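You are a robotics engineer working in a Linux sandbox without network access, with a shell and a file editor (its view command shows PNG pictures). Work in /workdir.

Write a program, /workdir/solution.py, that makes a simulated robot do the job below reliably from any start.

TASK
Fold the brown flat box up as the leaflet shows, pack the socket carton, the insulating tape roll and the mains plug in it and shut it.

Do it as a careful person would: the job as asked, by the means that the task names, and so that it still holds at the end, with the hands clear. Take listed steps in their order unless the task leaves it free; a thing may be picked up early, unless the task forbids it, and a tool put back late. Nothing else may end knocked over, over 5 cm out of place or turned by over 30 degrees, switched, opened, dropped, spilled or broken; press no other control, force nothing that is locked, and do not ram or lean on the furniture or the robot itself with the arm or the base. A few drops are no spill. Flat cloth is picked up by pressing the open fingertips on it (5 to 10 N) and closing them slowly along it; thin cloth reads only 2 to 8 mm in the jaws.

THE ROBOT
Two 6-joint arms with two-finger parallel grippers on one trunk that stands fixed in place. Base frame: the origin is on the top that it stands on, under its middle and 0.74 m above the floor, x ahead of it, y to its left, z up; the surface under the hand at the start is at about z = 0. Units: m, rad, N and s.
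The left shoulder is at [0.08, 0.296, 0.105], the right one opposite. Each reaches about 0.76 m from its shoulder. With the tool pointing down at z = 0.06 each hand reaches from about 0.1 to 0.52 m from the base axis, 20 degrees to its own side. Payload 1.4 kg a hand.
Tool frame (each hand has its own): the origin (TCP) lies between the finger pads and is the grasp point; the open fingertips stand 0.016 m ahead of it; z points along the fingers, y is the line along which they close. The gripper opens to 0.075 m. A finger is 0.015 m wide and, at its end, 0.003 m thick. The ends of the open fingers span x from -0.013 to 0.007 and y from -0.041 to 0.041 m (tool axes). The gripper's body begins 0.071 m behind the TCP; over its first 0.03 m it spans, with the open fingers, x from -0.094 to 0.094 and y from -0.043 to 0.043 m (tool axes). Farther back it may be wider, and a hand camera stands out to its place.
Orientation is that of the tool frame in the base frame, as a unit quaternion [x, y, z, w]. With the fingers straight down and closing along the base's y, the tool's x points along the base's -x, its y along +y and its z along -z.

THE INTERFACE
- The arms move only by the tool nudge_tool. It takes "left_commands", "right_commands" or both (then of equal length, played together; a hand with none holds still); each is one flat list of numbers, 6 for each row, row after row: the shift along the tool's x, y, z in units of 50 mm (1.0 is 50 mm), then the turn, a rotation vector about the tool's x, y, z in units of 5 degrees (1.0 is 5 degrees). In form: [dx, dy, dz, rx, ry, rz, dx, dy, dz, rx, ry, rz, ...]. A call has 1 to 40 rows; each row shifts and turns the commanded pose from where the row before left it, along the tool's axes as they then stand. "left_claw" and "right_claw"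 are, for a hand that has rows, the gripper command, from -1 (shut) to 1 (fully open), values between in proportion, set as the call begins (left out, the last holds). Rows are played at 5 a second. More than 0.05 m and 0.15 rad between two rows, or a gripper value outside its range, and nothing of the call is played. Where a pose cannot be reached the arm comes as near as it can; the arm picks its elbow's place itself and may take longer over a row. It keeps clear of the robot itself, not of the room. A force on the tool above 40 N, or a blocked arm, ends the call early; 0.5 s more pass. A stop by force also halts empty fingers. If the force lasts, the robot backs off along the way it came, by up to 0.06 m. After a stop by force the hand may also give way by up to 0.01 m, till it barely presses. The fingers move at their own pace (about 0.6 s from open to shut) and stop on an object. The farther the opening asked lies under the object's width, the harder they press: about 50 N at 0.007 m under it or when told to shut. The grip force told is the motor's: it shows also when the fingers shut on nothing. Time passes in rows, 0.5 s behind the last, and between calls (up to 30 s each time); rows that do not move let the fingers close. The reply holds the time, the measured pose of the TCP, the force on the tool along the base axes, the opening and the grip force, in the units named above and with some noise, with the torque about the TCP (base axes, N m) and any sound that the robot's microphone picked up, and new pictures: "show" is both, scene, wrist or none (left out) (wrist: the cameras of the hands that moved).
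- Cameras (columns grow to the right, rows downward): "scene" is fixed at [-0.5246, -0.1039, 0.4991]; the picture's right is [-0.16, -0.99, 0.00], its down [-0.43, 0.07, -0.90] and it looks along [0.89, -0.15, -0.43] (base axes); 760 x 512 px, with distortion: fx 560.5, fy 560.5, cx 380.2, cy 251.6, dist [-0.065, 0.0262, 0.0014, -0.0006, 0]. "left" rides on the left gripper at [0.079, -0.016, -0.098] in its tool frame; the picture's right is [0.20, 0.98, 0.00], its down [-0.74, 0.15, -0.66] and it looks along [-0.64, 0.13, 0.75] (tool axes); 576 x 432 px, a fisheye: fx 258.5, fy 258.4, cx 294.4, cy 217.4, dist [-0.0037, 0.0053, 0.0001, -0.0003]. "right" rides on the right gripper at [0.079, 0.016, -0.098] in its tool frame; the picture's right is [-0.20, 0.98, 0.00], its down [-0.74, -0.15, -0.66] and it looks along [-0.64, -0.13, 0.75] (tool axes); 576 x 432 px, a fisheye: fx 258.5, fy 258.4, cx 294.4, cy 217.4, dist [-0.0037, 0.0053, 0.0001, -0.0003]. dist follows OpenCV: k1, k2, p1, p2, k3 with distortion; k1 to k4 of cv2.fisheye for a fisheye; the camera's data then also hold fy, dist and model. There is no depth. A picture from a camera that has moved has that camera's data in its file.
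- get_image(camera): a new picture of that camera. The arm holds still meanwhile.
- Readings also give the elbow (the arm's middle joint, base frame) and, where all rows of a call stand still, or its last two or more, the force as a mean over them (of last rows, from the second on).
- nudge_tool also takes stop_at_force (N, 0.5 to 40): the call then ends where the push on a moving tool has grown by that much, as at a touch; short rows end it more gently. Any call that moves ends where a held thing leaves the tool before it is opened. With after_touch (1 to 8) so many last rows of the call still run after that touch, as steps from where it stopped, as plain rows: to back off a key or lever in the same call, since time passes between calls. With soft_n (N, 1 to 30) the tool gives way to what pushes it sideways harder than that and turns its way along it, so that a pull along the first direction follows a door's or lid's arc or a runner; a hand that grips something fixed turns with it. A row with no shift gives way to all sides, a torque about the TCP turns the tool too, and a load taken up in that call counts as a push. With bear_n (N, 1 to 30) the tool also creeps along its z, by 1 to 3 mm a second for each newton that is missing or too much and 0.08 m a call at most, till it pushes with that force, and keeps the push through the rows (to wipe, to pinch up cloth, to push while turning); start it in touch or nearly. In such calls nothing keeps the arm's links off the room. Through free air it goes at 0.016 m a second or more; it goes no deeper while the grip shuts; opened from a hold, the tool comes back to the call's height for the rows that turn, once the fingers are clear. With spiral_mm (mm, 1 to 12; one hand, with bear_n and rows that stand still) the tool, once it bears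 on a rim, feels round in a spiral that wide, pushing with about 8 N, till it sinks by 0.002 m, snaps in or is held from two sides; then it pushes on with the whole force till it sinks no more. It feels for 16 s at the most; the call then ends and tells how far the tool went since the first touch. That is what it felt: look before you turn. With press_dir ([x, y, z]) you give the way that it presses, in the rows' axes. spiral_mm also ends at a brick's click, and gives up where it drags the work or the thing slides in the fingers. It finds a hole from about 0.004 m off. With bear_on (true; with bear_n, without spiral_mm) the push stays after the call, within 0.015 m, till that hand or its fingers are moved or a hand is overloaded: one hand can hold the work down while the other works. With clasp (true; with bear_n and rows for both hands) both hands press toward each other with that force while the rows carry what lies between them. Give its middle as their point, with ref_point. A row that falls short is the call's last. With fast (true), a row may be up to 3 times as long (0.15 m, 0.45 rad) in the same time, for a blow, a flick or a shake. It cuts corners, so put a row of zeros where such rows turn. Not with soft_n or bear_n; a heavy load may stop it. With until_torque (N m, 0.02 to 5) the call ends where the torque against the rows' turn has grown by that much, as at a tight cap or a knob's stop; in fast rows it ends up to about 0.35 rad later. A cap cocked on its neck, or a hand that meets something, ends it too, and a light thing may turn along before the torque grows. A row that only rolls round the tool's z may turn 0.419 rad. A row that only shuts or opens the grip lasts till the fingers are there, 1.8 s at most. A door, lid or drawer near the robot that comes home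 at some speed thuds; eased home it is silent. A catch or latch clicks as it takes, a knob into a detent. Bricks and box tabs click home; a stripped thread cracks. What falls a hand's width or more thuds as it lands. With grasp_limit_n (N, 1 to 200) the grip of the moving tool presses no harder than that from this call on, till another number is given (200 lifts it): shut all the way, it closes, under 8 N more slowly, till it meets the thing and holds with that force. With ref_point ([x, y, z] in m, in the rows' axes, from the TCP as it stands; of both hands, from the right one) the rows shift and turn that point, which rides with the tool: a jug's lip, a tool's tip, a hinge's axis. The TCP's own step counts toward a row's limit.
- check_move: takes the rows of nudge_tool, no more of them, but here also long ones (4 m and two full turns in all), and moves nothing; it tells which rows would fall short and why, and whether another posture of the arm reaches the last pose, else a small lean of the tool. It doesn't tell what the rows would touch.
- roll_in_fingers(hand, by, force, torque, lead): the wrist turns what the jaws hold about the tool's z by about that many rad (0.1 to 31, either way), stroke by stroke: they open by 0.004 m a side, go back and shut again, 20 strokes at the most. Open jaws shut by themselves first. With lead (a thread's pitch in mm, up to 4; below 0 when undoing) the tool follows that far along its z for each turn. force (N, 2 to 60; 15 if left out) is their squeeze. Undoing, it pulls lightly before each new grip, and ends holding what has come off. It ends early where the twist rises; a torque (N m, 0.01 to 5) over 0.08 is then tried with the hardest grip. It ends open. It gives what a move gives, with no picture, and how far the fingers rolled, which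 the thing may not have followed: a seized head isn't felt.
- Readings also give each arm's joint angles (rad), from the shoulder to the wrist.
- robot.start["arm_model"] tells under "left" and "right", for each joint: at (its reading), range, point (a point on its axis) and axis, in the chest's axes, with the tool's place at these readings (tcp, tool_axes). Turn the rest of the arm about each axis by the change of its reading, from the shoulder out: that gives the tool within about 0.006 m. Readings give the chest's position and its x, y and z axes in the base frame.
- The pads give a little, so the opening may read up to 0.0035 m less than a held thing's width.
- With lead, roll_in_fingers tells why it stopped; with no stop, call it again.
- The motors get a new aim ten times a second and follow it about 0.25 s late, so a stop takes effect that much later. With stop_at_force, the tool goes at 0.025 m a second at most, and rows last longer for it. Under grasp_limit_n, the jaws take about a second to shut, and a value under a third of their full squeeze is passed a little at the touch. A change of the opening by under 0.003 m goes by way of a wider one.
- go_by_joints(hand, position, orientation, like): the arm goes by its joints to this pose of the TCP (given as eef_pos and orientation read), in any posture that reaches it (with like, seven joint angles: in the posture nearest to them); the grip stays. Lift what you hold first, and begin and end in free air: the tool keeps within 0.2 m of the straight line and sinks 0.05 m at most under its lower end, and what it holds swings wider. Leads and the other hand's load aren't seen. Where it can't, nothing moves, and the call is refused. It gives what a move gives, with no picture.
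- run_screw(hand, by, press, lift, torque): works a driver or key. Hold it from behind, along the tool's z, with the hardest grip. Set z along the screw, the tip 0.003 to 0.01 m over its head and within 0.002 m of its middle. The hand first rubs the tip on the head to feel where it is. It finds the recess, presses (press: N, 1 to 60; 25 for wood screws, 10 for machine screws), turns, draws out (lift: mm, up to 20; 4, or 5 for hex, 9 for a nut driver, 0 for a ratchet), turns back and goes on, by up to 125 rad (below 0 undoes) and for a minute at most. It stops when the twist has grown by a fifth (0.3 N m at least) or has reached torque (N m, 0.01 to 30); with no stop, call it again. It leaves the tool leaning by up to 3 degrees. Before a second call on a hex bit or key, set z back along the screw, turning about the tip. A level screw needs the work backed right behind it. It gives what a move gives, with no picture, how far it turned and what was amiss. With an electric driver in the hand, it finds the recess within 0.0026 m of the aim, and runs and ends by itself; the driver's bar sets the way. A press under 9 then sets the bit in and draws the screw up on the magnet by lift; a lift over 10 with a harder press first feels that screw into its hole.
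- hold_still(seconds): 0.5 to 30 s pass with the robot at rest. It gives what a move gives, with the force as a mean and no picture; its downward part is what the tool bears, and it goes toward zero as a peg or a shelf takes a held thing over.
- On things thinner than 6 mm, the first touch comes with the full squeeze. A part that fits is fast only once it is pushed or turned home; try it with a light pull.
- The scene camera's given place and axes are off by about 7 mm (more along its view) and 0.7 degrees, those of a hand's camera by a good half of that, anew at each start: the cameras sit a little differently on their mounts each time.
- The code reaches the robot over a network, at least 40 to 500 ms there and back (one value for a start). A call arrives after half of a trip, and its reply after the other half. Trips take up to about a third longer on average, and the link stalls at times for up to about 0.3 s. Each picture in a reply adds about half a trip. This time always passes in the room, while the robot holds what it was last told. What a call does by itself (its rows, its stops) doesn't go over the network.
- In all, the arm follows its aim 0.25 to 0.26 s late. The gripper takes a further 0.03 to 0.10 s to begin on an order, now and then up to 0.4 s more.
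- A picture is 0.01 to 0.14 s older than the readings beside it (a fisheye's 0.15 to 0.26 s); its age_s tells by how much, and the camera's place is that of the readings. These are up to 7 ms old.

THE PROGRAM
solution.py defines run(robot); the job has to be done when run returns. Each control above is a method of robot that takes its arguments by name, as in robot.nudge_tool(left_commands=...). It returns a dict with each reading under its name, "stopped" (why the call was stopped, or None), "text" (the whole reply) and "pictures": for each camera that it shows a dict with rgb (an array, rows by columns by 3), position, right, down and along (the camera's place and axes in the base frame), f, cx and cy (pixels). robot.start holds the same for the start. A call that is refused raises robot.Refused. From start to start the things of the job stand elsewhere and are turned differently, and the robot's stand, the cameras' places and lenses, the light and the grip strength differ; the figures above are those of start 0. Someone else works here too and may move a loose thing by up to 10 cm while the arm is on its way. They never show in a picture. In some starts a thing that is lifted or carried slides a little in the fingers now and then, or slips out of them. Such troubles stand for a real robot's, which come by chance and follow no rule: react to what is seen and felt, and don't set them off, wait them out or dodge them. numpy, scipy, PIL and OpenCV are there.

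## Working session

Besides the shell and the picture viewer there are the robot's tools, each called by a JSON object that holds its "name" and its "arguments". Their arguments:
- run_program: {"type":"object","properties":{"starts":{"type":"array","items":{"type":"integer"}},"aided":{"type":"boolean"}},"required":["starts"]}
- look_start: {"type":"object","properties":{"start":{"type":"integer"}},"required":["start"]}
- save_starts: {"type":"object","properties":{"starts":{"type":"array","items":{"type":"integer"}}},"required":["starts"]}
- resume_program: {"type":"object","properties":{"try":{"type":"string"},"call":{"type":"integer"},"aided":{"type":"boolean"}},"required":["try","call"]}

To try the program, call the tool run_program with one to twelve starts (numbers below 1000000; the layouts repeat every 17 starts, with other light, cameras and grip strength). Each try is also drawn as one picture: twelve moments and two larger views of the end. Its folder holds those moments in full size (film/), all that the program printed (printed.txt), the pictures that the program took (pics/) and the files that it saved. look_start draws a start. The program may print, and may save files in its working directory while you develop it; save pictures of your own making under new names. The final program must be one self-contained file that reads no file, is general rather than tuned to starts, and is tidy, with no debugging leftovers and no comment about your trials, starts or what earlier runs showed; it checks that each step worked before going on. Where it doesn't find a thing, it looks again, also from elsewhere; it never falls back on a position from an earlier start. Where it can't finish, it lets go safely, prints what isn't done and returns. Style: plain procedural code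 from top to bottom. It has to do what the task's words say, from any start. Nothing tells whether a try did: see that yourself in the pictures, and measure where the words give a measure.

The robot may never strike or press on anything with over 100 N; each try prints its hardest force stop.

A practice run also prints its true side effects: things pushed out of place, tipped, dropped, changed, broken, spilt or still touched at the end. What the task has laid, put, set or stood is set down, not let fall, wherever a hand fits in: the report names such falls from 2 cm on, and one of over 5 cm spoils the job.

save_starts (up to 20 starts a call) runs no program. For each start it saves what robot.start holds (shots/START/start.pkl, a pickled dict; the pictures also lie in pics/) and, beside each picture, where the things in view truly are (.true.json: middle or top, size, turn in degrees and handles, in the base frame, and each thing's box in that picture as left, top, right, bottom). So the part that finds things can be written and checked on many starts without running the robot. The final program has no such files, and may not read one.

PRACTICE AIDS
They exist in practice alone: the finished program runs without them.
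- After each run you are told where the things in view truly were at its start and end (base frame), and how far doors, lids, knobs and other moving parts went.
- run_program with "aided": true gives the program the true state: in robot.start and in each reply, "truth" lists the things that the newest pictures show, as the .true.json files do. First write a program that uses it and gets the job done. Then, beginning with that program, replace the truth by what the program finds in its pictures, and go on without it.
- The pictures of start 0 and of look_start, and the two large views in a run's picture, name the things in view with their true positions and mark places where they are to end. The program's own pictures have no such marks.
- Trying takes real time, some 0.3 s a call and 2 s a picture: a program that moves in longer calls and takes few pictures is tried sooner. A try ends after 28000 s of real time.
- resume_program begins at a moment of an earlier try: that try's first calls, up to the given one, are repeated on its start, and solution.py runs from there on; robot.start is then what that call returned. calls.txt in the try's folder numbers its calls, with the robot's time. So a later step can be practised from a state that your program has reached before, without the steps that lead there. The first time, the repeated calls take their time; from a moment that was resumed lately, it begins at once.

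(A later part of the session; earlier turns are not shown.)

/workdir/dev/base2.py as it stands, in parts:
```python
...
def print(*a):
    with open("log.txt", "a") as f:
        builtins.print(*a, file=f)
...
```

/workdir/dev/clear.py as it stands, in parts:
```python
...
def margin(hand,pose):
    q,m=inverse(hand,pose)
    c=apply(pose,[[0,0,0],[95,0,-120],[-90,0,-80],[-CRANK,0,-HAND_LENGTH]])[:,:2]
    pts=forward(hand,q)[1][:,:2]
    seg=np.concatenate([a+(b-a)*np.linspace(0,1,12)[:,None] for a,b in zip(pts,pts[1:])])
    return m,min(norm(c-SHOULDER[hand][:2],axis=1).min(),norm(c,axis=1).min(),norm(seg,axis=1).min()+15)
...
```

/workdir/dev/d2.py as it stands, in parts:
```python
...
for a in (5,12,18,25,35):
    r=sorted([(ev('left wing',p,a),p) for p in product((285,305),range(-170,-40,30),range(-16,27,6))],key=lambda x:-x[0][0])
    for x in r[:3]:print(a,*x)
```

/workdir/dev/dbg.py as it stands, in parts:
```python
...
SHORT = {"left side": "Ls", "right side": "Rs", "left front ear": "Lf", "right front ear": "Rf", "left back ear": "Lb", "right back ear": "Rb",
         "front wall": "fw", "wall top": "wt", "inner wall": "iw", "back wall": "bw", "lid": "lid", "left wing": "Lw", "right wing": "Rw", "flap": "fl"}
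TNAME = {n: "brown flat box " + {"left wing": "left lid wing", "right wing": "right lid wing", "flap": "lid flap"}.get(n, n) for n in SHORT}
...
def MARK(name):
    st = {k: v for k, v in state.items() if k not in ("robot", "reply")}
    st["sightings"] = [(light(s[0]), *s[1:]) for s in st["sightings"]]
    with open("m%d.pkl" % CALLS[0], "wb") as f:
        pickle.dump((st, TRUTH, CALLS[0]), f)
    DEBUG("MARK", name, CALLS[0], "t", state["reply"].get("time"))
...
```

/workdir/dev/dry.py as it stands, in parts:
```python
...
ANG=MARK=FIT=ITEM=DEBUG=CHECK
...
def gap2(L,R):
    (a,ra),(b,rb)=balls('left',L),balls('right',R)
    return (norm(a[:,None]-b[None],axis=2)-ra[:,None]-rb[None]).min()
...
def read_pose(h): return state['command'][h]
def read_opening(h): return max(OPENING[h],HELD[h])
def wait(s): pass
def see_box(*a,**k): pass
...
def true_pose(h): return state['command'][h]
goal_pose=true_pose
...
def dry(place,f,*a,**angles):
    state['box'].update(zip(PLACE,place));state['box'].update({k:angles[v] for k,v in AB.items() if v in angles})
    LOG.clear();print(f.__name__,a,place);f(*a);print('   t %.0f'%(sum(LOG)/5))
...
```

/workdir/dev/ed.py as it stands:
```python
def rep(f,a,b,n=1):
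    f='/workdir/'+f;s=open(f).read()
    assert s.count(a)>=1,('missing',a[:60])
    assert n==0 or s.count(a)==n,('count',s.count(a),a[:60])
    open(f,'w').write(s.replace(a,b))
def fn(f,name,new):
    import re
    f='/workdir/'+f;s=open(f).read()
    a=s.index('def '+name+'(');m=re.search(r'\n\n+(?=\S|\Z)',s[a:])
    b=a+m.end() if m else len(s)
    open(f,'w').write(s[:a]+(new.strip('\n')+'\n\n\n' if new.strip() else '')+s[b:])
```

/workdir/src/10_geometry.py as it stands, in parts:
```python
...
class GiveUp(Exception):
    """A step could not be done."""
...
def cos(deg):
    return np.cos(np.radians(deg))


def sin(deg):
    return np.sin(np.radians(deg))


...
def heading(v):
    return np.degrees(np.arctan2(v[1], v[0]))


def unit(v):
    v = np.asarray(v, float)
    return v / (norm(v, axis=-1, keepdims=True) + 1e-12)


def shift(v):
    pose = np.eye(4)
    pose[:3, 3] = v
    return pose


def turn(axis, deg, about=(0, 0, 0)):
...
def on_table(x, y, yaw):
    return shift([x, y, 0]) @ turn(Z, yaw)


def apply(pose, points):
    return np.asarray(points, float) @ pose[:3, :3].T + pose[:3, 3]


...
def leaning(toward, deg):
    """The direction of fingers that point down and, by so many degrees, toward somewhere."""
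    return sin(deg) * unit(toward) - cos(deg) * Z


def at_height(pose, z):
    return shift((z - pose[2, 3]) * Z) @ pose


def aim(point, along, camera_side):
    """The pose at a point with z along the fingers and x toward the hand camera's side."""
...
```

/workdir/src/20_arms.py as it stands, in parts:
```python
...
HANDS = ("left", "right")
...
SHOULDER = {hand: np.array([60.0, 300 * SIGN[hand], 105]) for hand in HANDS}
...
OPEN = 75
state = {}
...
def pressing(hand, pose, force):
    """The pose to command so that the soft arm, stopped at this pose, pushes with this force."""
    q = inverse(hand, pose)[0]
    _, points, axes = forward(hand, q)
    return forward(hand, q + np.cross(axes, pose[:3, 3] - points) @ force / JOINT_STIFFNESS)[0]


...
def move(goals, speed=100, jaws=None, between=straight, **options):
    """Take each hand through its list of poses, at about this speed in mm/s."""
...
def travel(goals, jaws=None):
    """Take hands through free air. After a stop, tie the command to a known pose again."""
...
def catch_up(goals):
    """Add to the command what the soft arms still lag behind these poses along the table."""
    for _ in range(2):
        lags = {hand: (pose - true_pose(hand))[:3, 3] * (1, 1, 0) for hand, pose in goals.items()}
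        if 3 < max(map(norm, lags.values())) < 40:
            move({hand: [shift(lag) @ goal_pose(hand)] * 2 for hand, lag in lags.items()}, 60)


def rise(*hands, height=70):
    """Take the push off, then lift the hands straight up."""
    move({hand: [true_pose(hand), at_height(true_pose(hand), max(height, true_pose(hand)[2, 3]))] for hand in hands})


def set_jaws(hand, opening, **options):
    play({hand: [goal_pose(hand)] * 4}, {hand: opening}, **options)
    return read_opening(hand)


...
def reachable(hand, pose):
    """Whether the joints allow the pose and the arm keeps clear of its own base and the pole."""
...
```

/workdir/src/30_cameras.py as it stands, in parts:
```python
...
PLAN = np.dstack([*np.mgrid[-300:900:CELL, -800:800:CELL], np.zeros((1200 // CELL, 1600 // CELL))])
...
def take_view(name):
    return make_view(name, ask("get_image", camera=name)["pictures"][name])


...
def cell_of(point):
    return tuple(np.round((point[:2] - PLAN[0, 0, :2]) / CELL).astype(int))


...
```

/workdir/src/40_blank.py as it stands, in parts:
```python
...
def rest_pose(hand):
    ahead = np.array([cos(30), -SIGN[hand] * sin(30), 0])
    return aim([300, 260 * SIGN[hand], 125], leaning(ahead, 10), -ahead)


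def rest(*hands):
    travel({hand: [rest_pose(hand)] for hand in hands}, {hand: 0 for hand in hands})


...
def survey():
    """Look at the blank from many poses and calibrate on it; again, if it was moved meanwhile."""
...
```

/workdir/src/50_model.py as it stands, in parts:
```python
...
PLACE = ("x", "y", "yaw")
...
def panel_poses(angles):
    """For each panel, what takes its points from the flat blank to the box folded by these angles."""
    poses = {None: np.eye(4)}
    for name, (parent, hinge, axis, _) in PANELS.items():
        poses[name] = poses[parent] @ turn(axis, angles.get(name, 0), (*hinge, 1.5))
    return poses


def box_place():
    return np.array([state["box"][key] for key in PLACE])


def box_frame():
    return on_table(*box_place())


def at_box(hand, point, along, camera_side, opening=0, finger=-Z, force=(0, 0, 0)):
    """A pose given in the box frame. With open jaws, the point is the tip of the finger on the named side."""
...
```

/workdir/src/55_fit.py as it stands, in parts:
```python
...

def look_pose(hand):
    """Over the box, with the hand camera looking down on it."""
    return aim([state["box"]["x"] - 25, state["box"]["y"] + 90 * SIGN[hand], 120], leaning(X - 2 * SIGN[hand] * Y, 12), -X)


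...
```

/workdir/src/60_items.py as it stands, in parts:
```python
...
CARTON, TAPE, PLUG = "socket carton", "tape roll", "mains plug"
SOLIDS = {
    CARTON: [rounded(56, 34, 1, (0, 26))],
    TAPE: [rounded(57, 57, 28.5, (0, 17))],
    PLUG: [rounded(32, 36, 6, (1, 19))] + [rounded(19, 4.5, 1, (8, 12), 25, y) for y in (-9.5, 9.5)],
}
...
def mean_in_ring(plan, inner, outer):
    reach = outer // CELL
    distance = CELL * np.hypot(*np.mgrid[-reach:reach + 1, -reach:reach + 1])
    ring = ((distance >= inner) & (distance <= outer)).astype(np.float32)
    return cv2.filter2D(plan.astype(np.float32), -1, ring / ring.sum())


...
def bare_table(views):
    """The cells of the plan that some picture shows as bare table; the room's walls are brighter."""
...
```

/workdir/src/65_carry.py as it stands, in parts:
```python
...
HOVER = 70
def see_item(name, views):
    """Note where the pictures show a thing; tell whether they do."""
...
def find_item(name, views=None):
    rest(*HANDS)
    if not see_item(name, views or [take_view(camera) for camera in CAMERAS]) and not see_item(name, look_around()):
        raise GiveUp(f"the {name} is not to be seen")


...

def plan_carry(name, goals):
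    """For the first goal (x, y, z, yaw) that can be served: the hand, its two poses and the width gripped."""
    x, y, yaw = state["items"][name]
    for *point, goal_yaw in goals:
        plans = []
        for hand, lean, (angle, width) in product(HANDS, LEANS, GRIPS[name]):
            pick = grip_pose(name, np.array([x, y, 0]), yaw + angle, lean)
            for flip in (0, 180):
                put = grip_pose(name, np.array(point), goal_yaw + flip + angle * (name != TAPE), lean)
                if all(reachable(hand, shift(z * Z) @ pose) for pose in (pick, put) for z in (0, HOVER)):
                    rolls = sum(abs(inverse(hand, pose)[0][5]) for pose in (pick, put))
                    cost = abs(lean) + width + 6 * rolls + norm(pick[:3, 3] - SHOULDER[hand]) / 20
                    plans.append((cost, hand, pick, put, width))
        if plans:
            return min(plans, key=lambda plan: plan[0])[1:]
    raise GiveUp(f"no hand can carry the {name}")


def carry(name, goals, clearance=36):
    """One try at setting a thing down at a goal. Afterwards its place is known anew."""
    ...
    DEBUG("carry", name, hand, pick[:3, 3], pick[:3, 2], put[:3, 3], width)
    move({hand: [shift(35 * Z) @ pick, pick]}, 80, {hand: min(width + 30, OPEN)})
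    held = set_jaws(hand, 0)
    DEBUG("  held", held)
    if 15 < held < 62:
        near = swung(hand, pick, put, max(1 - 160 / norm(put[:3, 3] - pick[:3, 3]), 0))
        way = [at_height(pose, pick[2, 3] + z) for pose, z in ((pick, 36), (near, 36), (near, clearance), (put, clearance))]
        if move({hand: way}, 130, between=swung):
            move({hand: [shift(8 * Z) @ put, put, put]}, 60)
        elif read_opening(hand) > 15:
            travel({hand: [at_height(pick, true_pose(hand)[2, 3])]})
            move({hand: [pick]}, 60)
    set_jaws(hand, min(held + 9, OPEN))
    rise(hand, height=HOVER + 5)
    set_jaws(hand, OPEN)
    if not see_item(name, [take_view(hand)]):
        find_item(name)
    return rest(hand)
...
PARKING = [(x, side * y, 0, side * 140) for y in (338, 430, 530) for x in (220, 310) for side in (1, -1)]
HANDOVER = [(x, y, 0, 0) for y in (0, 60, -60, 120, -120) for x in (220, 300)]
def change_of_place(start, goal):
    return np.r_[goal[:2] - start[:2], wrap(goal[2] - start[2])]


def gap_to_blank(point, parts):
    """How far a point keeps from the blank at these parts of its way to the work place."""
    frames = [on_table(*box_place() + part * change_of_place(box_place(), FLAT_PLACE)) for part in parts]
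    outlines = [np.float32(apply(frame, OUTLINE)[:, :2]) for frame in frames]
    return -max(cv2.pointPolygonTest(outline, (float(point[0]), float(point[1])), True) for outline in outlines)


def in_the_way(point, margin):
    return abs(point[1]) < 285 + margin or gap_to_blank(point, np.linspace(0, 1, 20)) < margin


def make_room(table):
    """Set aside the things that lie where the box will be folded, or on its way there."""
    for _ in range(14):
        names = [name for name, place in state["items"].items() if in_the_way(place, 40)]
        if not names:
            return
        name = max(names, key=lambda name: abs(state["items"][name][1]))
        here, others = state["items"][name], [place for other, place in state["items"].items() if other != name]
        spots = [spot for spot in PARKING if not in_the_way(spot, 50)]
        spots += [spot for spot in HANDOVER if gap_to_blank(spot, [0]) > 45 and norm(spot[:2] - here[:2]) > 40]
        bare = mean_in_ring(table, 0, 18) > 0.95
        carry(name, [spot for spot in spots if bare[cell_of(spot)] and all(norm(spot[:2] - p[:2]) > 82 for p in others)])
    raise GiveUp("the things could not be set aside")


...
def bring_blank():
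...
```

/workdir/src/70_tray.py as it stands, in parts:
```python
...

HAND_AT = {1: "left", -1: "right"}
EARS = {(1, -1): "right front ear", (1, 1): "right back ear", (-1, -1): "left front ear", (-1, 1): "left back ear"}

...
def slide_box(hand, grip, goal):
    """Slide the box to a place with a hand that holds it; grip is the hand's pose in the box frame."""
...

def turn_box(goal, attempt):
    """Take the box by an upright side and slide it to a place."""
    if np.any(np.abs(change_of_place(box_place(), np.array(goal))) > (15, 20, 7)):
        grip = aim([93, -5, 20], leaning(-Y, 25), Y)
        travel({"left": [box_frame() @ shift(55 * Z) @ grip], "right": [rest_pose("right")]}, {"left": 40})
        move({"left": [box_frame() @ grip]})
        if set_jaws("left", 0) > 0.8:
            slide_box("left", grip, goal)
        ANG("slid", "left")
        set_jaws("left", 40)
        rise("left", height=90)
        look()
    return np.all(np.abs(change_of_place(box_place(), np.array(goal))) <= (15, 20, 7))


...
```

```bash
cd /workdir/dev && python3 - <<'EOF'
from ed import *
fn('src/55_fit.py','look_pose','''
def look_pose(hand, y=0):
    """High over the box, with the hand camera looking down on the point that lies so far toward the lid."""
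    outward = (apply(box_frame(), y * Y) - SHOULDER[hand]) * (1, 1, 0)
    point = SHOULDER[hand] + unit(outward) * np.clip(norm(outward) - 100, 240, 400)
    return at_height(aim(point, leaning(outward, 25), -outward), 150)
''')
fn('src/55_fit.py','look','''
def look(folds=None, hands=HANDS, y=0):
    travel({hand: [look_pose(hand, y)] * 3 for hand in hands}, dict.fromkeys(hands, 0))
    see_box(folds)
''')
rep('src/65_carry.py','def plan_carry(name, goals):','''def clears_rim(pose):
    """Whether the fingers' edges stay inside the rim of the box."""
    tips, roots = apply(inv(box_frame()) @ pose, [[[7, 0, 0], [-6, 0, 0]], [[7, 0, -52], [-50, 0, -52]]])
    at_rim = tips + (roots - tips) * (47 - tips[:, 2:]) / (roots - tips)[:, 2:]
    return np.all(np.abs(at_rim[:, :2]) < (82, 45))


def plan_carry(name, goals):''')
rep('src/65_carry.py','''                if all(reachable(hand, shift(z * Z) @ pose) for pose in (pick, put) for z in (0, HOVER)):
''','''                fits = point[2] == 0 or clears_rim(put)
                if fits and all(reachable(hand, shift(z * Z) @ pose) for pose in (pick, put) for z in (0, HOVER)):
''')
rep('src/65_carry.py','''            move({hand: [shift(8 * Z) @ put, put, put]}, 60)
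''','''            catch_up({hand: way[-1]})
            move({hand: [at_height(goal_pose(hand), put[2, 3] + z) for z in (8, 0, 0)]}, 60)
            ANG("put", hand)
''')
fn('src/65_carry.py','make_room','''
def free_spots(name, spots, margin):
    """Those of the spots that are bare table, this far from the box, and clear of the three things."""
    bare = mean_in_ring(state["table"], 0, 18) > 0.95
    return [spot for spot in spots if bare[cell_of(spot)] and gap_to_blank(spot, [0]) > margin and
            all(norm(spot[:2] - place[:2]) > (40 if other == name else 82) for other, place in state["items"].items())]


def make_room():
    """Set aside the things that lie where the box will be folded, or on its way there."""
    for _ in range(14):
        names = [name for name, place in state["items"].items() if in_the_way(place, 40)]
        if not names:
            return
        name = max(names, key=lambda name: abs(state["items"][name][1]))
        carry(name, free_spots(name, [spot for spot in PARKING if not in_the_way(spot, 50)] + HANDOVER, 45))
    raise GiveUp("the things could not be set aside")
''')
EOF
cat > ../src/75_lid.py <<'EOF'

# ---------------------------------------------------------------- the back wall, the wings and the flap
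# The right hand holds the box by its front wall while the left hand works on the lid.

WALL_GRIP = aim([-20, -58, 14], leaning(X, 30), -X)
LID_PLACE = (305, -170, -3)
WING_BENDS = [(45, 50), (45, 100), (45, 158), (38, 110), (35, 85)]
FLAP_BENDS = [(28, 45), (12, 90), (2, 142), (8, 110), (14, 80)]
# A tab of the lid: the box's place, the pinch on the flat blank, the angles of back wall and tab, the least result.
TABS = {
    "right wing": ((300, -140, 28), aim([113, 183, 1.5], [-sin(25), -cos(25), 0], -X), WING_BENDS, 74),
    "left wing": (LID_PLACE, aim([-113, 183, 1.5], [sin(18), -cos(18), 0], X), WING_BENDS, 74),
    "flap": (LID_PLACE, aim([30, 238, 1.5], [sin(40), -cos(40), 0], -X), FLAP_BENDS, 55),
}


def holds_wall():
    return 6 < read_opening("right") < 11


def leave_box():
    move({"right": [true_pose("right")]})
    set_jaws("right", 26)
    rise("right", height=75)


def take_box(place):
    """Pinch the front wall, unless the right hand holds it already, and slide the box to a place."""
    for attempt in range(4):
        if holds_wall():
            slide_box("right", WALL_GRIP, place)
            ANG("slid", "right")
            return move({"right": [pressing("right", at_height(goal_pose("right"), WALL_GRIP[2, 3]), -6 * Z)]})
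        if attempt:
            leave_box()
            look()
        travel({"right": [box_frame() @ shift(60 * Z) @ WALL_GRIP], "left": [look_pose("left", 110)]}, {"right": 34})
        move({"right": [box_frame() @ WALL_GRIP]})
        set_jaws("right", 0)
        ANG("grip", "right")
    raise GiveUp("the box could not be taken by its front wall")


def at_back(angle, out, above, push=0):
    """The left fingertips under the lid, so far out from the back wall's crease."""
    panel = panel_poses({"back wall": angle})["back wall"]
    return at_box("left", apply(panel, [-10, 61.5 + out, above]), leaning(-Y, 55), -X, force=push * panel[:3, 2])


def raise_lid(attempt):
    """Tip the box a little so that a finger gets under the lid, and swing lid and back wall upright."""
    take_box(LID_PLACE)
    level = goal_pose("right")
    travel({"left": [at_back(0, 228, 90)]}, {"left": 0})
    move({"right": [box_frame() @ turn(X, 8 + 3 * attempt, (0, -63, 0)) @ WALL_GRIP]}, 60)
    move({"left": [at_back(0, 222, 5), at_back(0, 182, 5)]})
    ANG("under", *HANDS)
    move({"right": [level], "left": [at_back(8, 180, 0)]}, 40)
    move({"left": [at_back(angle, 178, -2, 1) for angle in (20, 40, 60, 80, 97)]})
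    ANG("top", "left")
    move({"left": [at_back(angle, 178, -4) for angle in (80, 60, 35)] + [at_back(30, 228, 0), at_back(42, 228, 0)]})
    state["box"]["back wall"] = 35
    look({"back wall": 40, "lid": 6}, ["left"], 110)
    return state["box"]["back wall"] > 24


def at_tab(name, wall, angle, back=0):
    panel = panel_poses({"back wall": wall, "lid": state["box"]["lid"], name: angle})[name]
    return box_frame() @ panel @ TABS[name][1] @ shift(-back * Z)


def fold_tab(name, attempt):
    """Pinch a wing or the flap, roll it round its crease and hold it there a while."""
    place, _, bends, least = TABS[name]
    take_box(place)
    now = state["box"]["back wall"], state["box"][name]
    travel({"left": [shift(55 * Z) @ at_tab(name, *now, 60), at_tab(name, *now, 50)]}, {"left": 36})
    move({"left": [at_tab(name, *now)]})
    if set_jaws("left", 0) > 0.9:
        ANG("pinch", "left")
        move({"left": [at_tab(name, *bend) for bend in bends[:3] if bend[1] > now[1]]}, 60)
        ANG("top", "left")
        wait(30)
        move({"left": [at_tab(name, *bend) for bend in bends[3:]]}, 60)
        now = state["box"]["back wall"], state["box"][name] = bends[-1]
    set_jaws("left", 24)
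    move({"left": [at_tab(name, *now, 55)]})
    ANG("off", "left")
    look({"back wall": 15, name: 90, "lid": 5}, ["left"], 110)
    return state["box"][name] > least

EOF
cat > ../src/80_pack.py <<'EOF'

# ---------------------------------------------------------------- packing

PACK_PLACE = (295, -10, 90)
BERTHS = {PLUG: (-6, 0, 90), CARTON: (-53, 0, 90), TAPE: (50, 0, 0)}


def present_box(attempt):
    """Turn the box so that both hands reach into it over its sides."""
    take_box(PACK_PLACE)
    leave_box()
    look()
    return box_is_at(PACK_PLACE)


def is_packed(name):
    return np.all(np.abs(apply(inv(box_frame()), [*state["items"][name][:2], 0])[:2]) < (80, 45))


def pack(attempt):
    """Lay each thing that is still outside on the box's floor; then see whether all three are in."""
    for name, berth in BERTHS.items():
        for _ in range(4):
            if not is_packed(name):
                pose = box_frame() @ on_table(*berth)
                spots = sorted(free_spots(name, PARKING, 45), key=lambda spot: abs(spot[1]))
                carry(name, [(*pose[:2, 3], 3, heading(pose[:3, 0]))] + spots, 53)
    look()
    views = [take_view(hand) for hand in HANDS]
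    for name in BERTHS:
        if not see_item(name, views):
            find_item(name)
    return all(map(is_packed, BERTHS))


# ---------------------------------------------------------------- shutting

SHUT_PLACE = (305, -90, 25)


def at_lid(wall, lid, out, above, lean=55, opening=0, push=0):
    """A left fingertip at the lid's outside, so far out from its crease."""
    panel = panel_poses({"back wall": wall, "lid": lid})["lid"]
    point = apply(panel, [25, 106.5 + out, above])
    return at_box("left", point, leaning(-Y, lean), -X, opening, -Y, push * panel[:3, 2])


def at_corner(lid, push=0, brace=0):
    """The open left hand astride the lid's crease: one finger on the lid, the other behind the back wall."""
    lean = np.interp(lid, [50, 56, 68, 90], [53, 47, 36.5, 17])
    return at_box("left", [25, 66, 26], leaning(-Y, lean), -X, OPEN, Y, push * leaning(-Y, 90 - lid) - brace * Y)


def at_wall_top(z, down=0, brace=0, y=-54):
    return at_box("right", [-35, y, z], leaning(Y, 28), Y, force=(0, brace, -down))


def at_flap(lid, flap, before, push=0):
    """The right fingertips before the flap's outside."""
    panel = panel_poses({"back wall": 89, "lid": lid, "flap": flap})["flap"]
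    return at_box("right", apply(panel, [15, 245, -before]), leaning(Y, 55) + 0.45 * X, -X, force=push * panel[:3, 2])


def swing_lid():
    """With the box held down by its front wall, bring the lid over till its wings enter the box."""
    travel({"right": [at_wall_top(78)], "left": [at_lid(0, 0, 170, 150)]}, dict.fromkeys(HANDS, 0))
    move({"right": [at_wall_top(52), at_wall_top(50, 5), at_wall_top(50, 20)]}, 60)
    move({"left": [at_lid(0, 0, 160, 50), at_lid(0, 0, 140, 8), at_lid(0, 0, 100, 8)]})
    ANG("under", *HANDS)
    for wall, lid, out, lean, opening, push, brace in (
            (30, 0, 98, 55, 0, 1, 1), (60, 3, 85, 55, 0, 1, 3), (70, 3, 75, 55, OPEN, 1, 3), (88, 10, 62, 55, OPEN, 4, 6),
            (90, 25, 60, 52, OPEN, 5, 5), (90, 40, 60, 50, OPEN, 5, 3), (90, 56, 59, 47, OPEN, 5, 1)):
        move({"left": [at_lid(wall, lid, out, -1, lean, opening, push)], "right": [at_wall_top(50, 20, brace)]},
             60, {"left": opening})
        ANG(str((wall, lid)), *HANDS)
    move({"right": [at_wall_top(52), at_wall_top(62, y=-114)]}, 60)
    travel({"right": [at_box("right", [-10, -105, 55], -Z, -X)]})
    move({"left": [at_corner(66, 6)], "right": [at_flap(65, 90, 50)]}, 60)
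    state["box"].update({"back wall": 89, "lid": 65})
    see_box({"lid": 30, "flap": 20})
    return 52 < state["box"]["lid"] < 76


def tuck_flap():
    """Bend the flap in till it hangs behind the front wall, and press the lid home."""
    start = state["box"]["lid"]
    for lid, flap, push in ((start, 72, 0), (start, 88, 3), (start + 1, 104, 6), (72, 106, 6), (78, 104, 6)):
        move({"left": [at_corner(lid + 66 - start, 6, 0.7 * push)], "right": [at_flap(lid, flap, 2, push)]}, 40)
        ANG(str((round(lid), flap)), *HANDS)
    move({"left": [at_corner(80, 7)], "right": [at_flap(77, 100, 2), at_flap(77, 90, 40)]})
    ANG("off", "left")
    move({"left": [at_corner(92, 12)]}, 40)
    ANG("down", "left")
    wait(25)
    move({"left": [at_corner(90)]}, 40)
    state["box"].update({"back wall": 90, "lid": 88, "flap": 90})


def shut(attempt):
    travel({"left": [at_height(rest_pose("left"), 140)]})
    take_box(SHUT_PLACE)
    leave_box()
    if swing_lid():
        MARK("swung")
        tuck_flap()
    move({"left": [shift(box_frame()[:3, :3] @ [0, 40, 80]) @ true_pose("left")]}, 40)
    rise("right", height=110)
    wait(10)
    look({"lid": 50, "back wall": 50, "flap": 25})
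    return state["box"]["back wall"] + state["box"]["lid"] > 172

EOF
python3 - <<'EOF'
from ed import *
fn('src/70_tray.py','turn_box','''
def box_is_at(place):
    return np.all(np.abs(change_of_place(box_place(), np.array(place))) < (15, 20, 7))


def turn_box(attempt):
    """Take the box by an upright side and slide it round till its front faces the right arm."""
    grip = aim([93, -5, 20], leaning(-Y, 25), Y)
    travel({"left": [box_frame() @ shift(55 * Z) @ grip], "right": [rest_pose("right")]}, {"left": 34})
    move({"left": [box_frame() @ grip]})
    if set_jaws("left", 0) > 0.9:
        slide_box("left", grip, FRONT_PLACE)
    ANG("slid", "left")
    set_jaws("left", 34)
    rise("left", height=80)
    look()
    return box_is_at(FRONT_PLACE)
''')
rep('src/70_tray.py','''HAND_AT = {1: "left", -1: "right"}
''','''FRONT_PLACE = (280, -38, 0)
HAND_AT = {1: "left", -1: "right"}
''')
EOF
cat > e3.py <<'EOF'

def repeat(step, *arguments):
    MARK(step.__name__ + str(arguments))
    for attempt in range(2):
        if step(*arguments, attempt):
            return
    raise GiveUp(step.__name__)

def prepare(attempt):
    views = survey()
    for name in SOLIDS:
        find_item(name, views)
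    state["table"] = bare_table(views)
    make_room()
    bring_blank()
    state["table"] |= bare_table(survey())
    return True

def main():
    state.setdefault("table", np.ones(PLAN.shape[:2], bool))
    steps = [(prepare,), (fold_side, 1), (fold_side, -1), (fold_ears,), (turn_box,), (fold_front,), (raise_lid,),
             (fold_tab, "right wing"), (fold_tab, "left wing"), (fold_tab, "flap"), (present_box,), (pack,), (shut,)]
    for i in range(state.get("step", 0), len(steps)):
        state["step"] = i
        repeat(*steps[i])
    state["step"] = len(steps); MARK("end")
EOF
cat > d1.py <<'EOF'
exec(open('/workdir/dev/dry.py').read())
P=(250,0,90)
dry(P,fold_side,1,0)
dry(P,fold_ears,0)
HELD['left']=2;dry(P,turn_box,0)
HELD['right']=8;dry(FRONT_PLACE,fold_front,0)
_h=holds_wall
def holds_wall(): return read_pose('right')[2,3]<30 and _h()
dry(FRONT_PLACE,raise_lid,0)
for n in TABS: dry(box_place(),fold_tab,n,0)
dry(box_place(),present_box,0)
dry(box_place(),shut,0)
EOF
python3 d1.py
```

```text
fold_side (1, 0) (250, 0, 90)
   t 25
fold_ears (0,) (250, 0, 90)
   fold_ear:64/fold_ears:76 lbase=95@9 of 18
   fold_ear:68/fold_ears:76 lbase=100@11 of 16
   fold_ear:64/fold_ears:76 rbase=95@9 of 18
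   fold_ear:68/fold_ears:76 rbase=100@11 of 16
   t 66
turn_box (0,) (250, 0, 90)
   look:99/turn_box:105 gap=23@3 of 7
   t 14
fold_front (0,) (280, -38, 0)
   raise_front:129/fold_front:188 gap=19@1 of 15
   look:99/fold_front:199 gap=24@8 of 12
   t 67
raise_lid (0,) (280, -38, 0)
   t 26
fold_tab ('right wing', 0) [ 305. -170.   -3.]
   t 21
fold_tab ('left wing', 0) [ 300. -140.   28.]
   fold_tab:81 lbase=97@1 of 25
   t 22
fold_tab ('flap', 0) [ 305. -170.   -3.]
   fold_tab:81 gap=16@16 lJ=4j4@16 of 17
   fold_tab:84 gap=21@1 of 8
   t 20
present_box (0,) [ 305. -170.   -3.]
   look:99/present_box:12 gap=10@4 of 8
   t 11
shut (0,) [295. -10.  90.]
   swing_lid:66/shut:103 lbase=76@8 of 16
   swing_lid:68/shut:103 lbase=85@0 lJ=9j3@9 of 12
   look:99/shut:109 gap=6@12 of 15
   t 57
```

```bash
cd /workdir/dev && python3 - <<'EOF'
from ed import *
rep('src/55_fit.py','norm(outward) - 100, 240','norm(outward) - 120, 240')
rep('src/75_lid.py','"flap": (LID_PLACE,','"flap": ((300, -110, -8),')
rep('src/80_pack.py','SHUT_PLACE = (305, -90, 25)','SHUT_PLACE = (305, -110, 22)')
rep('src/80_pack.py','at_lid(0, 0, 170, 150)','at_lid(0, 0, 160, 150)')
EOF
python3 d1.py
```

```text
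fold_side (1, 0) (250, 0, 90)
   t 25
fold_ears (0,) (250, 0, 90)
   fold_ear:64/fold_ears:76 lbase=95@9 of 18
   fold_ear:68/fold_ears:76 lbase=100@11 of 16
   fold_ear:64/fold_ears:76 rbase=95@9 of 18
   fold_ear:68/fold_ears:76 rbase=100@11 of 16
   t 66
turn_box (0,) (250, 0, 90)
   t 14
fold_front (0,) (280, -38, 0)
   t 67
raise_lid (0,) (280, -38, 0)
   t 26
fold_tab ('right wing', 0) [ 305. -170.   -3.]
   t 21
fold_tab ('left wing', 0) [ 300. -140.   28.]
   fold_tab:81 lbase=97@1 of 25
   t 22
fold_tab ('flap', 0) [ 305. -170.   -3.]
   fold_tab:81 gap=3@16 of 17
   fold_tab:84 gap=6@0 of 8
   t 19
present_box (0,) [ 300. -110.   -8.]
   t 11
shut (0,) [295. -10.  90.]
   swing_lid:66/shut:103 lbase=97@4 of 16
   look:99/shut:109 gap=23@11 of 14
   t 57
```

```bash
cd /workdir/dev && cat > d2.py <<'EOF'
exec(open('/workdir/dev/dry.py').read())
name='flap'
def ev(place,a,x):
    TABS[name]=(0,aim([x, 238, 1.5], [sin(a), -cos(a), 0], -X), FLAP_BENDS)
    state['box'].update(zip(PLACE,place));B=TABS[name][2]
    ps=[shift(55*Z)@at_tab(name,34,0,60),at_tab(name,34,0,50),at_tab(name,34,0)]+[at_tab(name,*b) for b in B]+[at_tab(name,*B[-1],55)]
    R=box_frame()@WALL_GRIP
    m=[margin('left',p) for p in ps]
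    return round(gap2(ps[5],R)),round(100*min(x[0] for x in m)),round(min(x[1] for x in m))
print(ev((325,-70,-5),40,30))
for p in ((305,-70,-5),(305,-100,-5),(300,-100,-15),(305,-170,-3),(300,-140,10),(300,-140,28)):
    print(p,[ev(p,a,30) for a in (30,40,48,55)])
EOF
python3 d2.py
```

```text
(13, 43, 156)
(305, -70, -5) [(-13, 32, 143), (5, 43, 140), (31, 29, 147), (34, 17, 133)]
(305, -100, -5) [(-12, 19, 158), (6, 42, 160), (35, 28, 158), (36, 17, 138)]
(300, -100, -15) [(-9, 50, 195), (4, 44, 185), (17, 41, 184), (17, 32, 189)]
(305, -170, -3) [(1, -23, 182), (21, 4, 168), (39, 27, 160), (51, 22, 157)]
(300, -140, 10) [(-1, -32, 131), (17, -20, 113), (27, -12, 110), (42, -4, 106)]
(300, -140, 28) [(2, -52, 66), (4, -50, 41), (22, -82, 35), (43, -108, 45)]
```

```bash
cd /workdir/dev && python3 - <<'EOF'
from ed import *
rep('src/75_lid.py','"flap": ((300, -110, -8), aim([30, 238, 1.5], [sin(40), -cos(40), 0]','"flap": (LID_PLACE, aim([30, 238, 1.5], [sin(48), -cos(48), 0]')
rep('src/80_pack.py','''    rise("right", height=110)
    wait(10)''','''    rise("right", height=110)
    rest("right")
    wait(10)''')
EOF
python3 d1.py | tail -8; cd .. && ./mk dev/e3.py runs/050_start0/m158.pkl
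```

```text
   t 20
present_box (0,) [ 305. -170.   -3.]
   look:99/present_box:12 gap=30@3 of 8
   t 11
shut (0,) [295. -10.  90.]
   swing_lid:66/shut:103 lbase=97@4 of 16
   look:99/shut:110 gap=23@11 of 14
   t 59
```

{"name": "resume_program", "arguments": {"try": "050_start0", "call": 158, "aided": true}}

```text
start 0: the program ran to its end; ended at 550 s after 110 calls; force stops 0; side effects: none; picture: runs/054_start0/film.png
truly, at the start (base frame, m): brown flat box middle [0.294, -0.321, 0.002], turned -137.0 degrees; socket carton middle [0.055, -0.102, 0.013], turned 111.0 degrees; brown flat box inside top [0.295, -0.322, 0.003], turned -137.0 degrees; insulating tape roll middle [0.526, -0.588, 0.009], turned 90.0 degrees; mains plug middle [0.586, -0.346, 0.01], turned 153.0 degrees; brown flat box left back ear middle [0.435, -0.304, 0.002], turned to 0.0 degrees (shut 90.0, open 0.0); brown flat box left side middle [0.378, -0.243, 0.002], turned to 0.0 degrees (shut 90.0, open 0.0); brown flat box back wall middle [0.352, -0.382, 0.002], turned to -0.0 degrees (shut 90.0, open 0.0); brown flat box left lid wing middle [0.483, -0.372, 0.002], turned to 0.0 degrees (shut 90.0, open 0.0); brown flat box left front ear middle [0.319, -0.18, 0.002], turned to -0.0 degrees (shut 90.0, open 0.0); brown flat box lid middle [0.405, -0.44, 0.002], turned to -0.0 degrees (shut 90.0, open 0.0); brown flat box front wall middle [0.237, -0.259, 0.002], turned to -0.0 degrees (shut 90.0, open 0.0); brown flat box wall top middle [0.219, -0.24, 0.002], turned to -0.0 degrees (shut 90.0, open 0.0); brown flat box lid flap middle [0.456, -0.495, 0.002], turned to 0.0 degrees (shut 90.0, open 0.0); brown flat box right back ear middle [0.268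, -0.46, 0.002], turned to 0.0 degrees (shut 90.0, open 0.0); brown flat box inner wall middle [0.202, -0.221, 0.002], turned to 0.0 degrees (shut 90.0, open 0.0)
truly, at the end (base frame, m): brown flat box middle [0.245, -0.13, 0.002], turned 24.0 degrees; socket carton middle [0.217, 0.343, 0.013], turned 142.0 degrees; brown flat box inside top [0.244, -0.128, 0.004], turned 24.0 degrees; insulating tape roll middle [0.526, -0.588, 0.009], turned 90.0 degrees; mains plug middle [0.586, -0.346, 0.01], turned 153.0 degrees; brown flat box left back ear middle [0.156, -0.105, 0.03], turned to 87.5 degrees (shut 90.0, open 0.0); brown flat box lid flap middle [0.147, 0.087, 0.006], turned to 1.4 degrees (shut 90.0, open 0.0); brown flat box left side middle [0.157, -0.17, 0.024], turned to 78.0 degrees (shut 90.0, open 0.0); brown flat box back wall middle [0.21, -0.053, 0.002], turned to -1.8 degrees (shut 90.0, open 0.0); brown flat box lid middle [0.178, 0.019, 0.003], turned to 3.0 degrees (shut 90.0, open 0.0); brown flat box right back ear middle [0.291, -0.044, 0.033], turned to 87.4 degrees (shut 90.0, open 0.0); brown flat box left front ear middle [0.208, -0.214, 0.029], turned to 84.3 degrees (shut 90.0, open 0.0); brown flat box left lid wing middle [0.082, -0.021, 0.003], turned to 0.5 degrees (shut 90.0, open 0.0); brown flat box right lid wing middle [0.271, 0.064, 0.004], turned to 1.4 degrees (shut 90.0, open 0.0); brown flat box inner wall middle [0.288, -0.223, 0.044], turned to 47.4 degrees (shut 90.0, open 0.0); brown flat box right side middle [0.337, -0.088, 0.023], turned to 66.5 degrees (shut 90.0, open 0.0)
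truly, parts that move: brown flat box left back ear turns from 90 (shut) to 0 (open) degrees: 0 at the start, -1.2 to 151.7 on the way, 87.5 at the end; brown flat box left side turns from 90 (shut) to 0 (open) degrees: 0 at the start, 0 to 83.3 on the way, 78 at the end; brown flat box back wall turns from 90 (shut) to 0 (open) degrees: -0 at the start, -1.8 to 8.5 on the way, -1.8 at the end; brown flat box left lid wing turns from 90 (shut) to 0 (open) degrees: 0 at the start, -0.9 to 0.5 on the way, 0.5 at the end; brown flat box left front ear turns from 90 (shut) to 0 (open) degrees: -0 at the start, -1.2 to 143.2 on the way, 84.3 at the end; brown flat box lid turns from 90 (shut) to 0 (open) degrees: -0 at the start, -0.7 to 21.1 on the way, 3 at the end; brown flat box front wall turns from 90 (shut) to 0 (open) degrees: -0 at the start, -0.2 to 91.8 on the way, 20.3 at the end; brown flat box wall top turns from 90 (shut) to 0 (open) degrees: -0 at the start, -0 to 67.9 on the way, 57.9 at the end
```

```bash
cd /workdir && ./lg
```

```text
== 054_start0
MARK fold_ears() 158 t 308.0
163 ear l[63 -28 6.5] F[1 1 0] o0.0 r[-35 97 0.9] F[-4 2 20] o0.0 | Ls=82 Rs=78 Rf=144  
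   ? left [81. 99. 10.] unreachable 1.32 -0.43 2.61 0.54 1.54 -1.03
   ? left [64. 91. 10.] unreachable 1.35 -0.35 2.58 0.48 1.61 -1.01
170 ear l[66 23 7.6] F[-0 2 -0] o0.0 r[-33 -87 0.6] F[-0 0 18] o0.0 | Rf=86 Rb=155  
177 ear l[33 92 1.6] F[7 2 23] o0.0 r[-65 -28 9.4] F[-1 1 -1] o0.0 | Lf=143 Rb=92  
   ? right [-64.  91.  10.] unreachable 1.30 -0.32 2.56 0.46 1.55 -1.13
184 ear l[31 -91 3.2] F[2 0 20] o0.0 r[-67 25 10.4] F[-2 1 -0] o0.0 | Lf=84 Lb=152  
190 fit [253.2   6.6  92. ] err [ 1.4 -0.7 -0.3] Rf=107(86) Rb=90(92) Lf=91(84) Lb=88(90) Ls=78(79) Rs=79(78)
MARK turn_box() 190 t 414.9
   ~ 194 brown flat box [0.257, 0.012, 0.002] -> [0.288, -0.027, 0.003] 1
194 slid l[93 -5 21.7] F[1 -2 2] o1.8 | Ls=79 Rs=89 Lb=90 off [3. 4. 1.] tilt 1
200 fit [280.9 -36.2   1.4] err [-1.3 -2.2  0.1] 
MARK fold_front() 200 t 432.8
203 push r[-3 -146 19.0] F[3 -15 -1] o34.4 | Rs=82  
204 lift r[-3 -118 67.2] F[-1 -0 2] o34.0 | wt=12 iw=2  
208 68 r[-0 -71 80.1] F[3 -3 0] o34.3 | fw=67 wt=21 iw=6  
209 rel r[-3 -176 29.1] F[-5 5 -2] o34.1 | fw=22 wt=12 iw=3  
MARK raised 209 t 457.9
211 (30, 18, 9) r[-1 -147 42.2] F[1 -1 -1] o54.0 | fw=36 wt=16 iw=5  
212 (55, 20, 10) r[-2 -113 65.4] F[-2 -2 -4] o54.0 | fw=60 wt=19  
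213 (76, 22, 11) r[-2 -84 75.2] F[-3 -4 -2] o54.0 | Lf=87 Rf=87 fw=79 wt=22 iw=7  
214 (88, 30, 14) r[-3 -63 73.1] F[-2 -3 -1] o53.7 | Lf=94 Rf=94 fw=91 wt=26 iw=10  
215 (88, 52, 20) r[-3 -52 63.9] F[1 -2 5] o53.7 | Lf=98 Rf=100 wt=39 iw=19  
216 (84, 72, 28) r[-3 -49 51.6] F[4 3 7] o54.1 | Ls=81 Rf=97 wt=44 iw=38  
217 (85, 82, 42) r[-3 -56 35.9] F[-2 0 6] o54.1 | Ls=83 Rs=83 Lf=90 Rf=90 fw=87 wt=46 iw=71  
218 roll r[-5 -52 15.5] F[-1 -1 2] o42.1 | Rs=82 Lf=87 Rf=87 fw=76 wt=17 iw=53  
219 roll r[-7 -58 8.3] F[-1 1 2] o36.3 | fw=73  
220 roll r[-8 -61 5.1] F[1 -1 1] o30.5 | iw=49  
   ! 221 [('stopped', 'stopped in row 4 (right hand): the held thing left the tool; the commanded pose is now the measured one'), ('stopped in row 4 (right hand)', 'the held thing left the tool; the commanded pose is now the measured one')]
221 roll r[-8 -67 7.2] F[0 1 1] o24.6 | Ls=82 Lf=84 fw=61 iw=44 off [ 0. 10. -0.] 
222 roll r[0 -55 14.6] F[1 1 5] o8.1 | Lf=87 fw=78 wt=9 iw=17 off [ 6. 14. -0.] 
223 roll r[0 -55 14.6] F[-0 2 6] o8.1 |  off [ 6. 14. -0.] 
   ! 225 [('right hand out of reach, approached as far as the arm can', "row 1 (row 1: the arm can't take that pose from this posture; short by 0.0 m and 0.07 rad)")]
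227 open r[-0 -55 15.1] F[-0 -0 0] o23.9 | Lf=84 Rb=98 fw=57 wt=16 iw=35 off [ 7. 21. -0.] tilt 1
230 press r[-7 -77 1.8] F[0 -2 12] o3.0 | Rf=85 Rb=110 fw=-0 wt=63 off [ 4. 33. -0.] 
   ~ 232 brown flat box [0.29, -0.003, 0.003] -> [0.318, 0.004, 0.003] 1
233 press r[27 -78 1.8] F[-3 -1 12] o2.8 | Ls=78 Rb=99 off [33. 35.  2.] 
   ~ 235 brown flat box [0.318, -0.001, 0.003] -> [0.28, 0.004, 0.005] 2
236 press r[-36 -73 2.7] F[4 0 12] o2.8 | Rs=64 Lb=88 Rb=112 iw=33 off [-13.  34.  -5.] 
   ~ 238 brown flat box [0.274, 0.003, 0.004] -> [0.267, -0.008, 0.033] 8
   ~ 239 brown flat box [0.267, -0.008, 0.033] -> [0.183, -0.028, 0.079] 22
244 fit [186.8 -28.9  18.3] err [  7.6   0.8 -16. ] fw=57(22) wt=-2(28) iw=23(19)
   ? left [-12.  32. 100.] unreachable 1.01 -0.43 2.46 0.40 1.41 1.39
   ~ 245 brown flat box [0.185, -0.024, 0.098] -> [0.229, -0.117, 0.068] 16
   ? left [-12.  32.   6.] unreachable 1.01 -0.21 2.74 -0.11 1.41 1.39
   ? left [-12.  32.   4.] unreachable 1.01 -0.20 2.74 -0.12 1.41 1.39
   ~ 246 brown flat box [0.229, -0.117, 0.068] -> [0.24, -0.12, 0.048] 30
MARK raised 246 t 519.9
   ~ 247 brown flat box [0.24, -0.12, 0.048] -> [0.245, -0.13, 0.002] 
248 (30, 18, 9) r[1 -148 42.3] F[-3 -1 1] o54.4 | Rs=66? Lf=92 Rf=92 Rb=87? fw=22 wt=58 iw=91 bw=-2 off [  51. -108.    5.] 
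249 (55, 20, 10) r[-0 -110 69.0] F[0 -0 -1] o54.5 | Lf=84 Rf=86 fw=20 iw=47 off [  51. -108.    5.] 
250 (76, 22, 11) r[-2 -81 76.4] F[3 -1 1] o54.5 |  off [  51. -108.    5.] 
251 (88, 30, 14) r[-3 -60 71.9] F[2 -1 -0] o54.5 |  off [  51. -108.    5.] 
252 (88, 52, 20) r[-4 -53 54.8] F[-1 -3 1] o54.5 |  off [  51. -108.    5.] 
253 (84, 72, 28) r[-3 -63 39.7] F[-0 2 0] o54.5 |  off [  51. -108.    5.] 
254 (85, 82, 42) r[-2 -74 27.4] F[0 -1 2] o54.5 |  off [  51. -108.    5.] 
255 roll r[-4 -51 12.9] F[-0 -1 -0] o42.3 |  off [  51. -108.    5.] 
256 roll r[-5 -53 5.9] F[2 1 0] o36.3 |  off [  51. -108.    5.] 
257 roll r[-3 -54 3.3] F[1 1 0] o30.4 |  off [  51. -108.    5.] 
258 roll r[-2 -54 2.9] F[1 2 0] o25.5 |  off [  51. -108.    5.] 
259 roll r[0 -59 6.1] F[0 1 0] o0.1 |  off [  51. -108.    5.] 
260 roll r[0 -59 6.1] F[1 2 -1] o0.1 |  off [  51. -108.    5.] 
262 open r[-0 -58 6.0] F[-0 0 0] o60.0 |  off [  51. -108.    5.] 
268 fit [ 239.3 -137.4   24.1] err [ 1.4 -0.9  0.9] fw=32(20) wt=47(58) iw=30(47)
Traceback (most recent call last):
  File "solution.py", line 1499, in run
    main()
    ~~~~^^
  File "solution.py", line 1528, in main
    repeat(*steps[i])
    ~~~~~~^^^^^^^^^^^
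  File "solution.py", line 1510, in repeat
    raise GiveUp(step.__name__)
<run_path>.GiveUp: fold_front
```

```bash
cd /workdir && grep -l "click" runs/*/log.txt; for r in $(grep -l "roll" runs/0[23]*/log.txt | tail -3); do echo $r; grep -E "roll|\(.*\) r|click|lift|68|rel" $r | tail -22 | cut -c1-150; done
```

```text
runs/037_start2/log.txt
runs/033_start2/log.txt
173 (52, 42, 20) r[-1 -101 64.1] F[-1 -2 -0] o47.9 |  
174 (62, 60, 26) r[-3 -83 54.9] F[1 -2 2] o47.9 | fw=59 wt=59 iw=26 
175 (66, 78, 32) r[-2 -69 46.2] F[0 -1 4] o47.9 | Lf=91 Rf=92 fw=69 wt=68 iw=30 
176 (80, 82, 34) r[-2 -54 41.0] F[-4 -3 3] o47.9 | Ls=86 Rs=86 Lf=111 Rf=111 fw=87 
177 (88, 88, 42) r[-2 -51 37.8] F[3 0 12] o48.0 | Ls=89 Rs=89 Lf=116 Rf=116 fw=92 
178 roll r[-2 -44 34.4] F[-0 -3 8] o42.0 | Ls=92 Rs=88 Lf=106 Rf=92 fw=90 wt=73 iw=38 
179 roll r[-2 -47 23.3] F[1 -0 5] o35.5 | Ls=89 Rs=89 Lf=93 wt=89 iw=42 
180 roll r[-2 -52 20.6] F[2 1 6] o25.4 | Lf=91 Rf=90 wt=98 iw=48 ([0.278, -0.038, 0.001], 0.0, 0)
181 roll r[-2 -55 20.8] F[-1 -1 5] o19.3 | Lf=90 iw=61 
182 roll r[-2 -56 20.9] F[-1 -1 7] o16.3 | wt=82 iw=81 
183 roll r[-2 -56 20.9] F[1 -1 7] o15.8 |  
185 open r[-3 -56 22.6] F[1 0 0] o39.7 | fw=87 wt=75 iw=68 
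runs/034_start2/log.txt
178 roll r[-3 -45 35.0] F[-0 -3 10] o44.1 | Ls=92 Rs=88 Lf=108 Rf=94 Lb=88 Rb=88 fw=91 wt=72 iw=38 
179 roll r[-2 -44 32.9] F[1 -0 15] o39.3 | Lf=107 wt=69 iw=45 
180 roll r[-5 -52 2.2] F[-0 0 3] o30.9 | Ls=89 Rs=89 Lf=89 Rf=89 fw=88 wt=87 iw=65 ([0.278, -0.038, 0.001], 0.0, 0)
181 roll r[-5 -53 2.9] F[0 -0 0] o28.2 | wt=89 ([0.278, -0.039, 0.002], 0.0, 0)
182 roll r[-2 -51 3.7] F[5 4 -0] o27.8 | wt=87 iw=69 ([0.281, -0.038, 0.002], 0.0, 0)
183 roll r[-1 -58 4.6] F[-1 0 -0] o8.7 | fw=90 wt=72 iw=108 ([0.281, -0.034, 0.003], 0.0, 0)
184 roll r[-1 -58 4.6] F[-1 1 -0] o8.7 |  
runs/035_start2/log.txt
178 roll r[-1 -58 8.2] F[-5 -4 -2] o26.1 | Ls=89 Rs=89 Lf=90 Rf=90 Lb=87 Rb=88 fw=88 wt=86 iw=72 ([0.282, -0.043, 0.004], 0.0, 1)
179 roll r[-1 -60 8.7] F[-7 -4 -2] o8.9 | fw=90 wt=71 iw=109 ([0.282, -0.037, 0.005], 0.0, 1)
180 roll r[-1 -60 8.8] F[-2 -1 -3] o8.9 |  
181 roll r[-1 -60 8.8] F[-2 -1 -3] o8.9 |  
182 roll r[-1 -61 3.7] F[-2 -0 8] o8.9 |  ([0.282, -0.037, 0.002], 0.0, 0)
183 roll r[-1 -62 3.0] F[3 2 18] o8.9 |  
184 roll r[-2 -62 1.7] F[-0 1 24] o8.9 | wt=73 
185 roll r[-1 -62 2.7] F[0 0 17] o8.9 | iw=108 
186 roll r[-0 -60 4.9] F[-1 -0 -1] o8.9 |  
```

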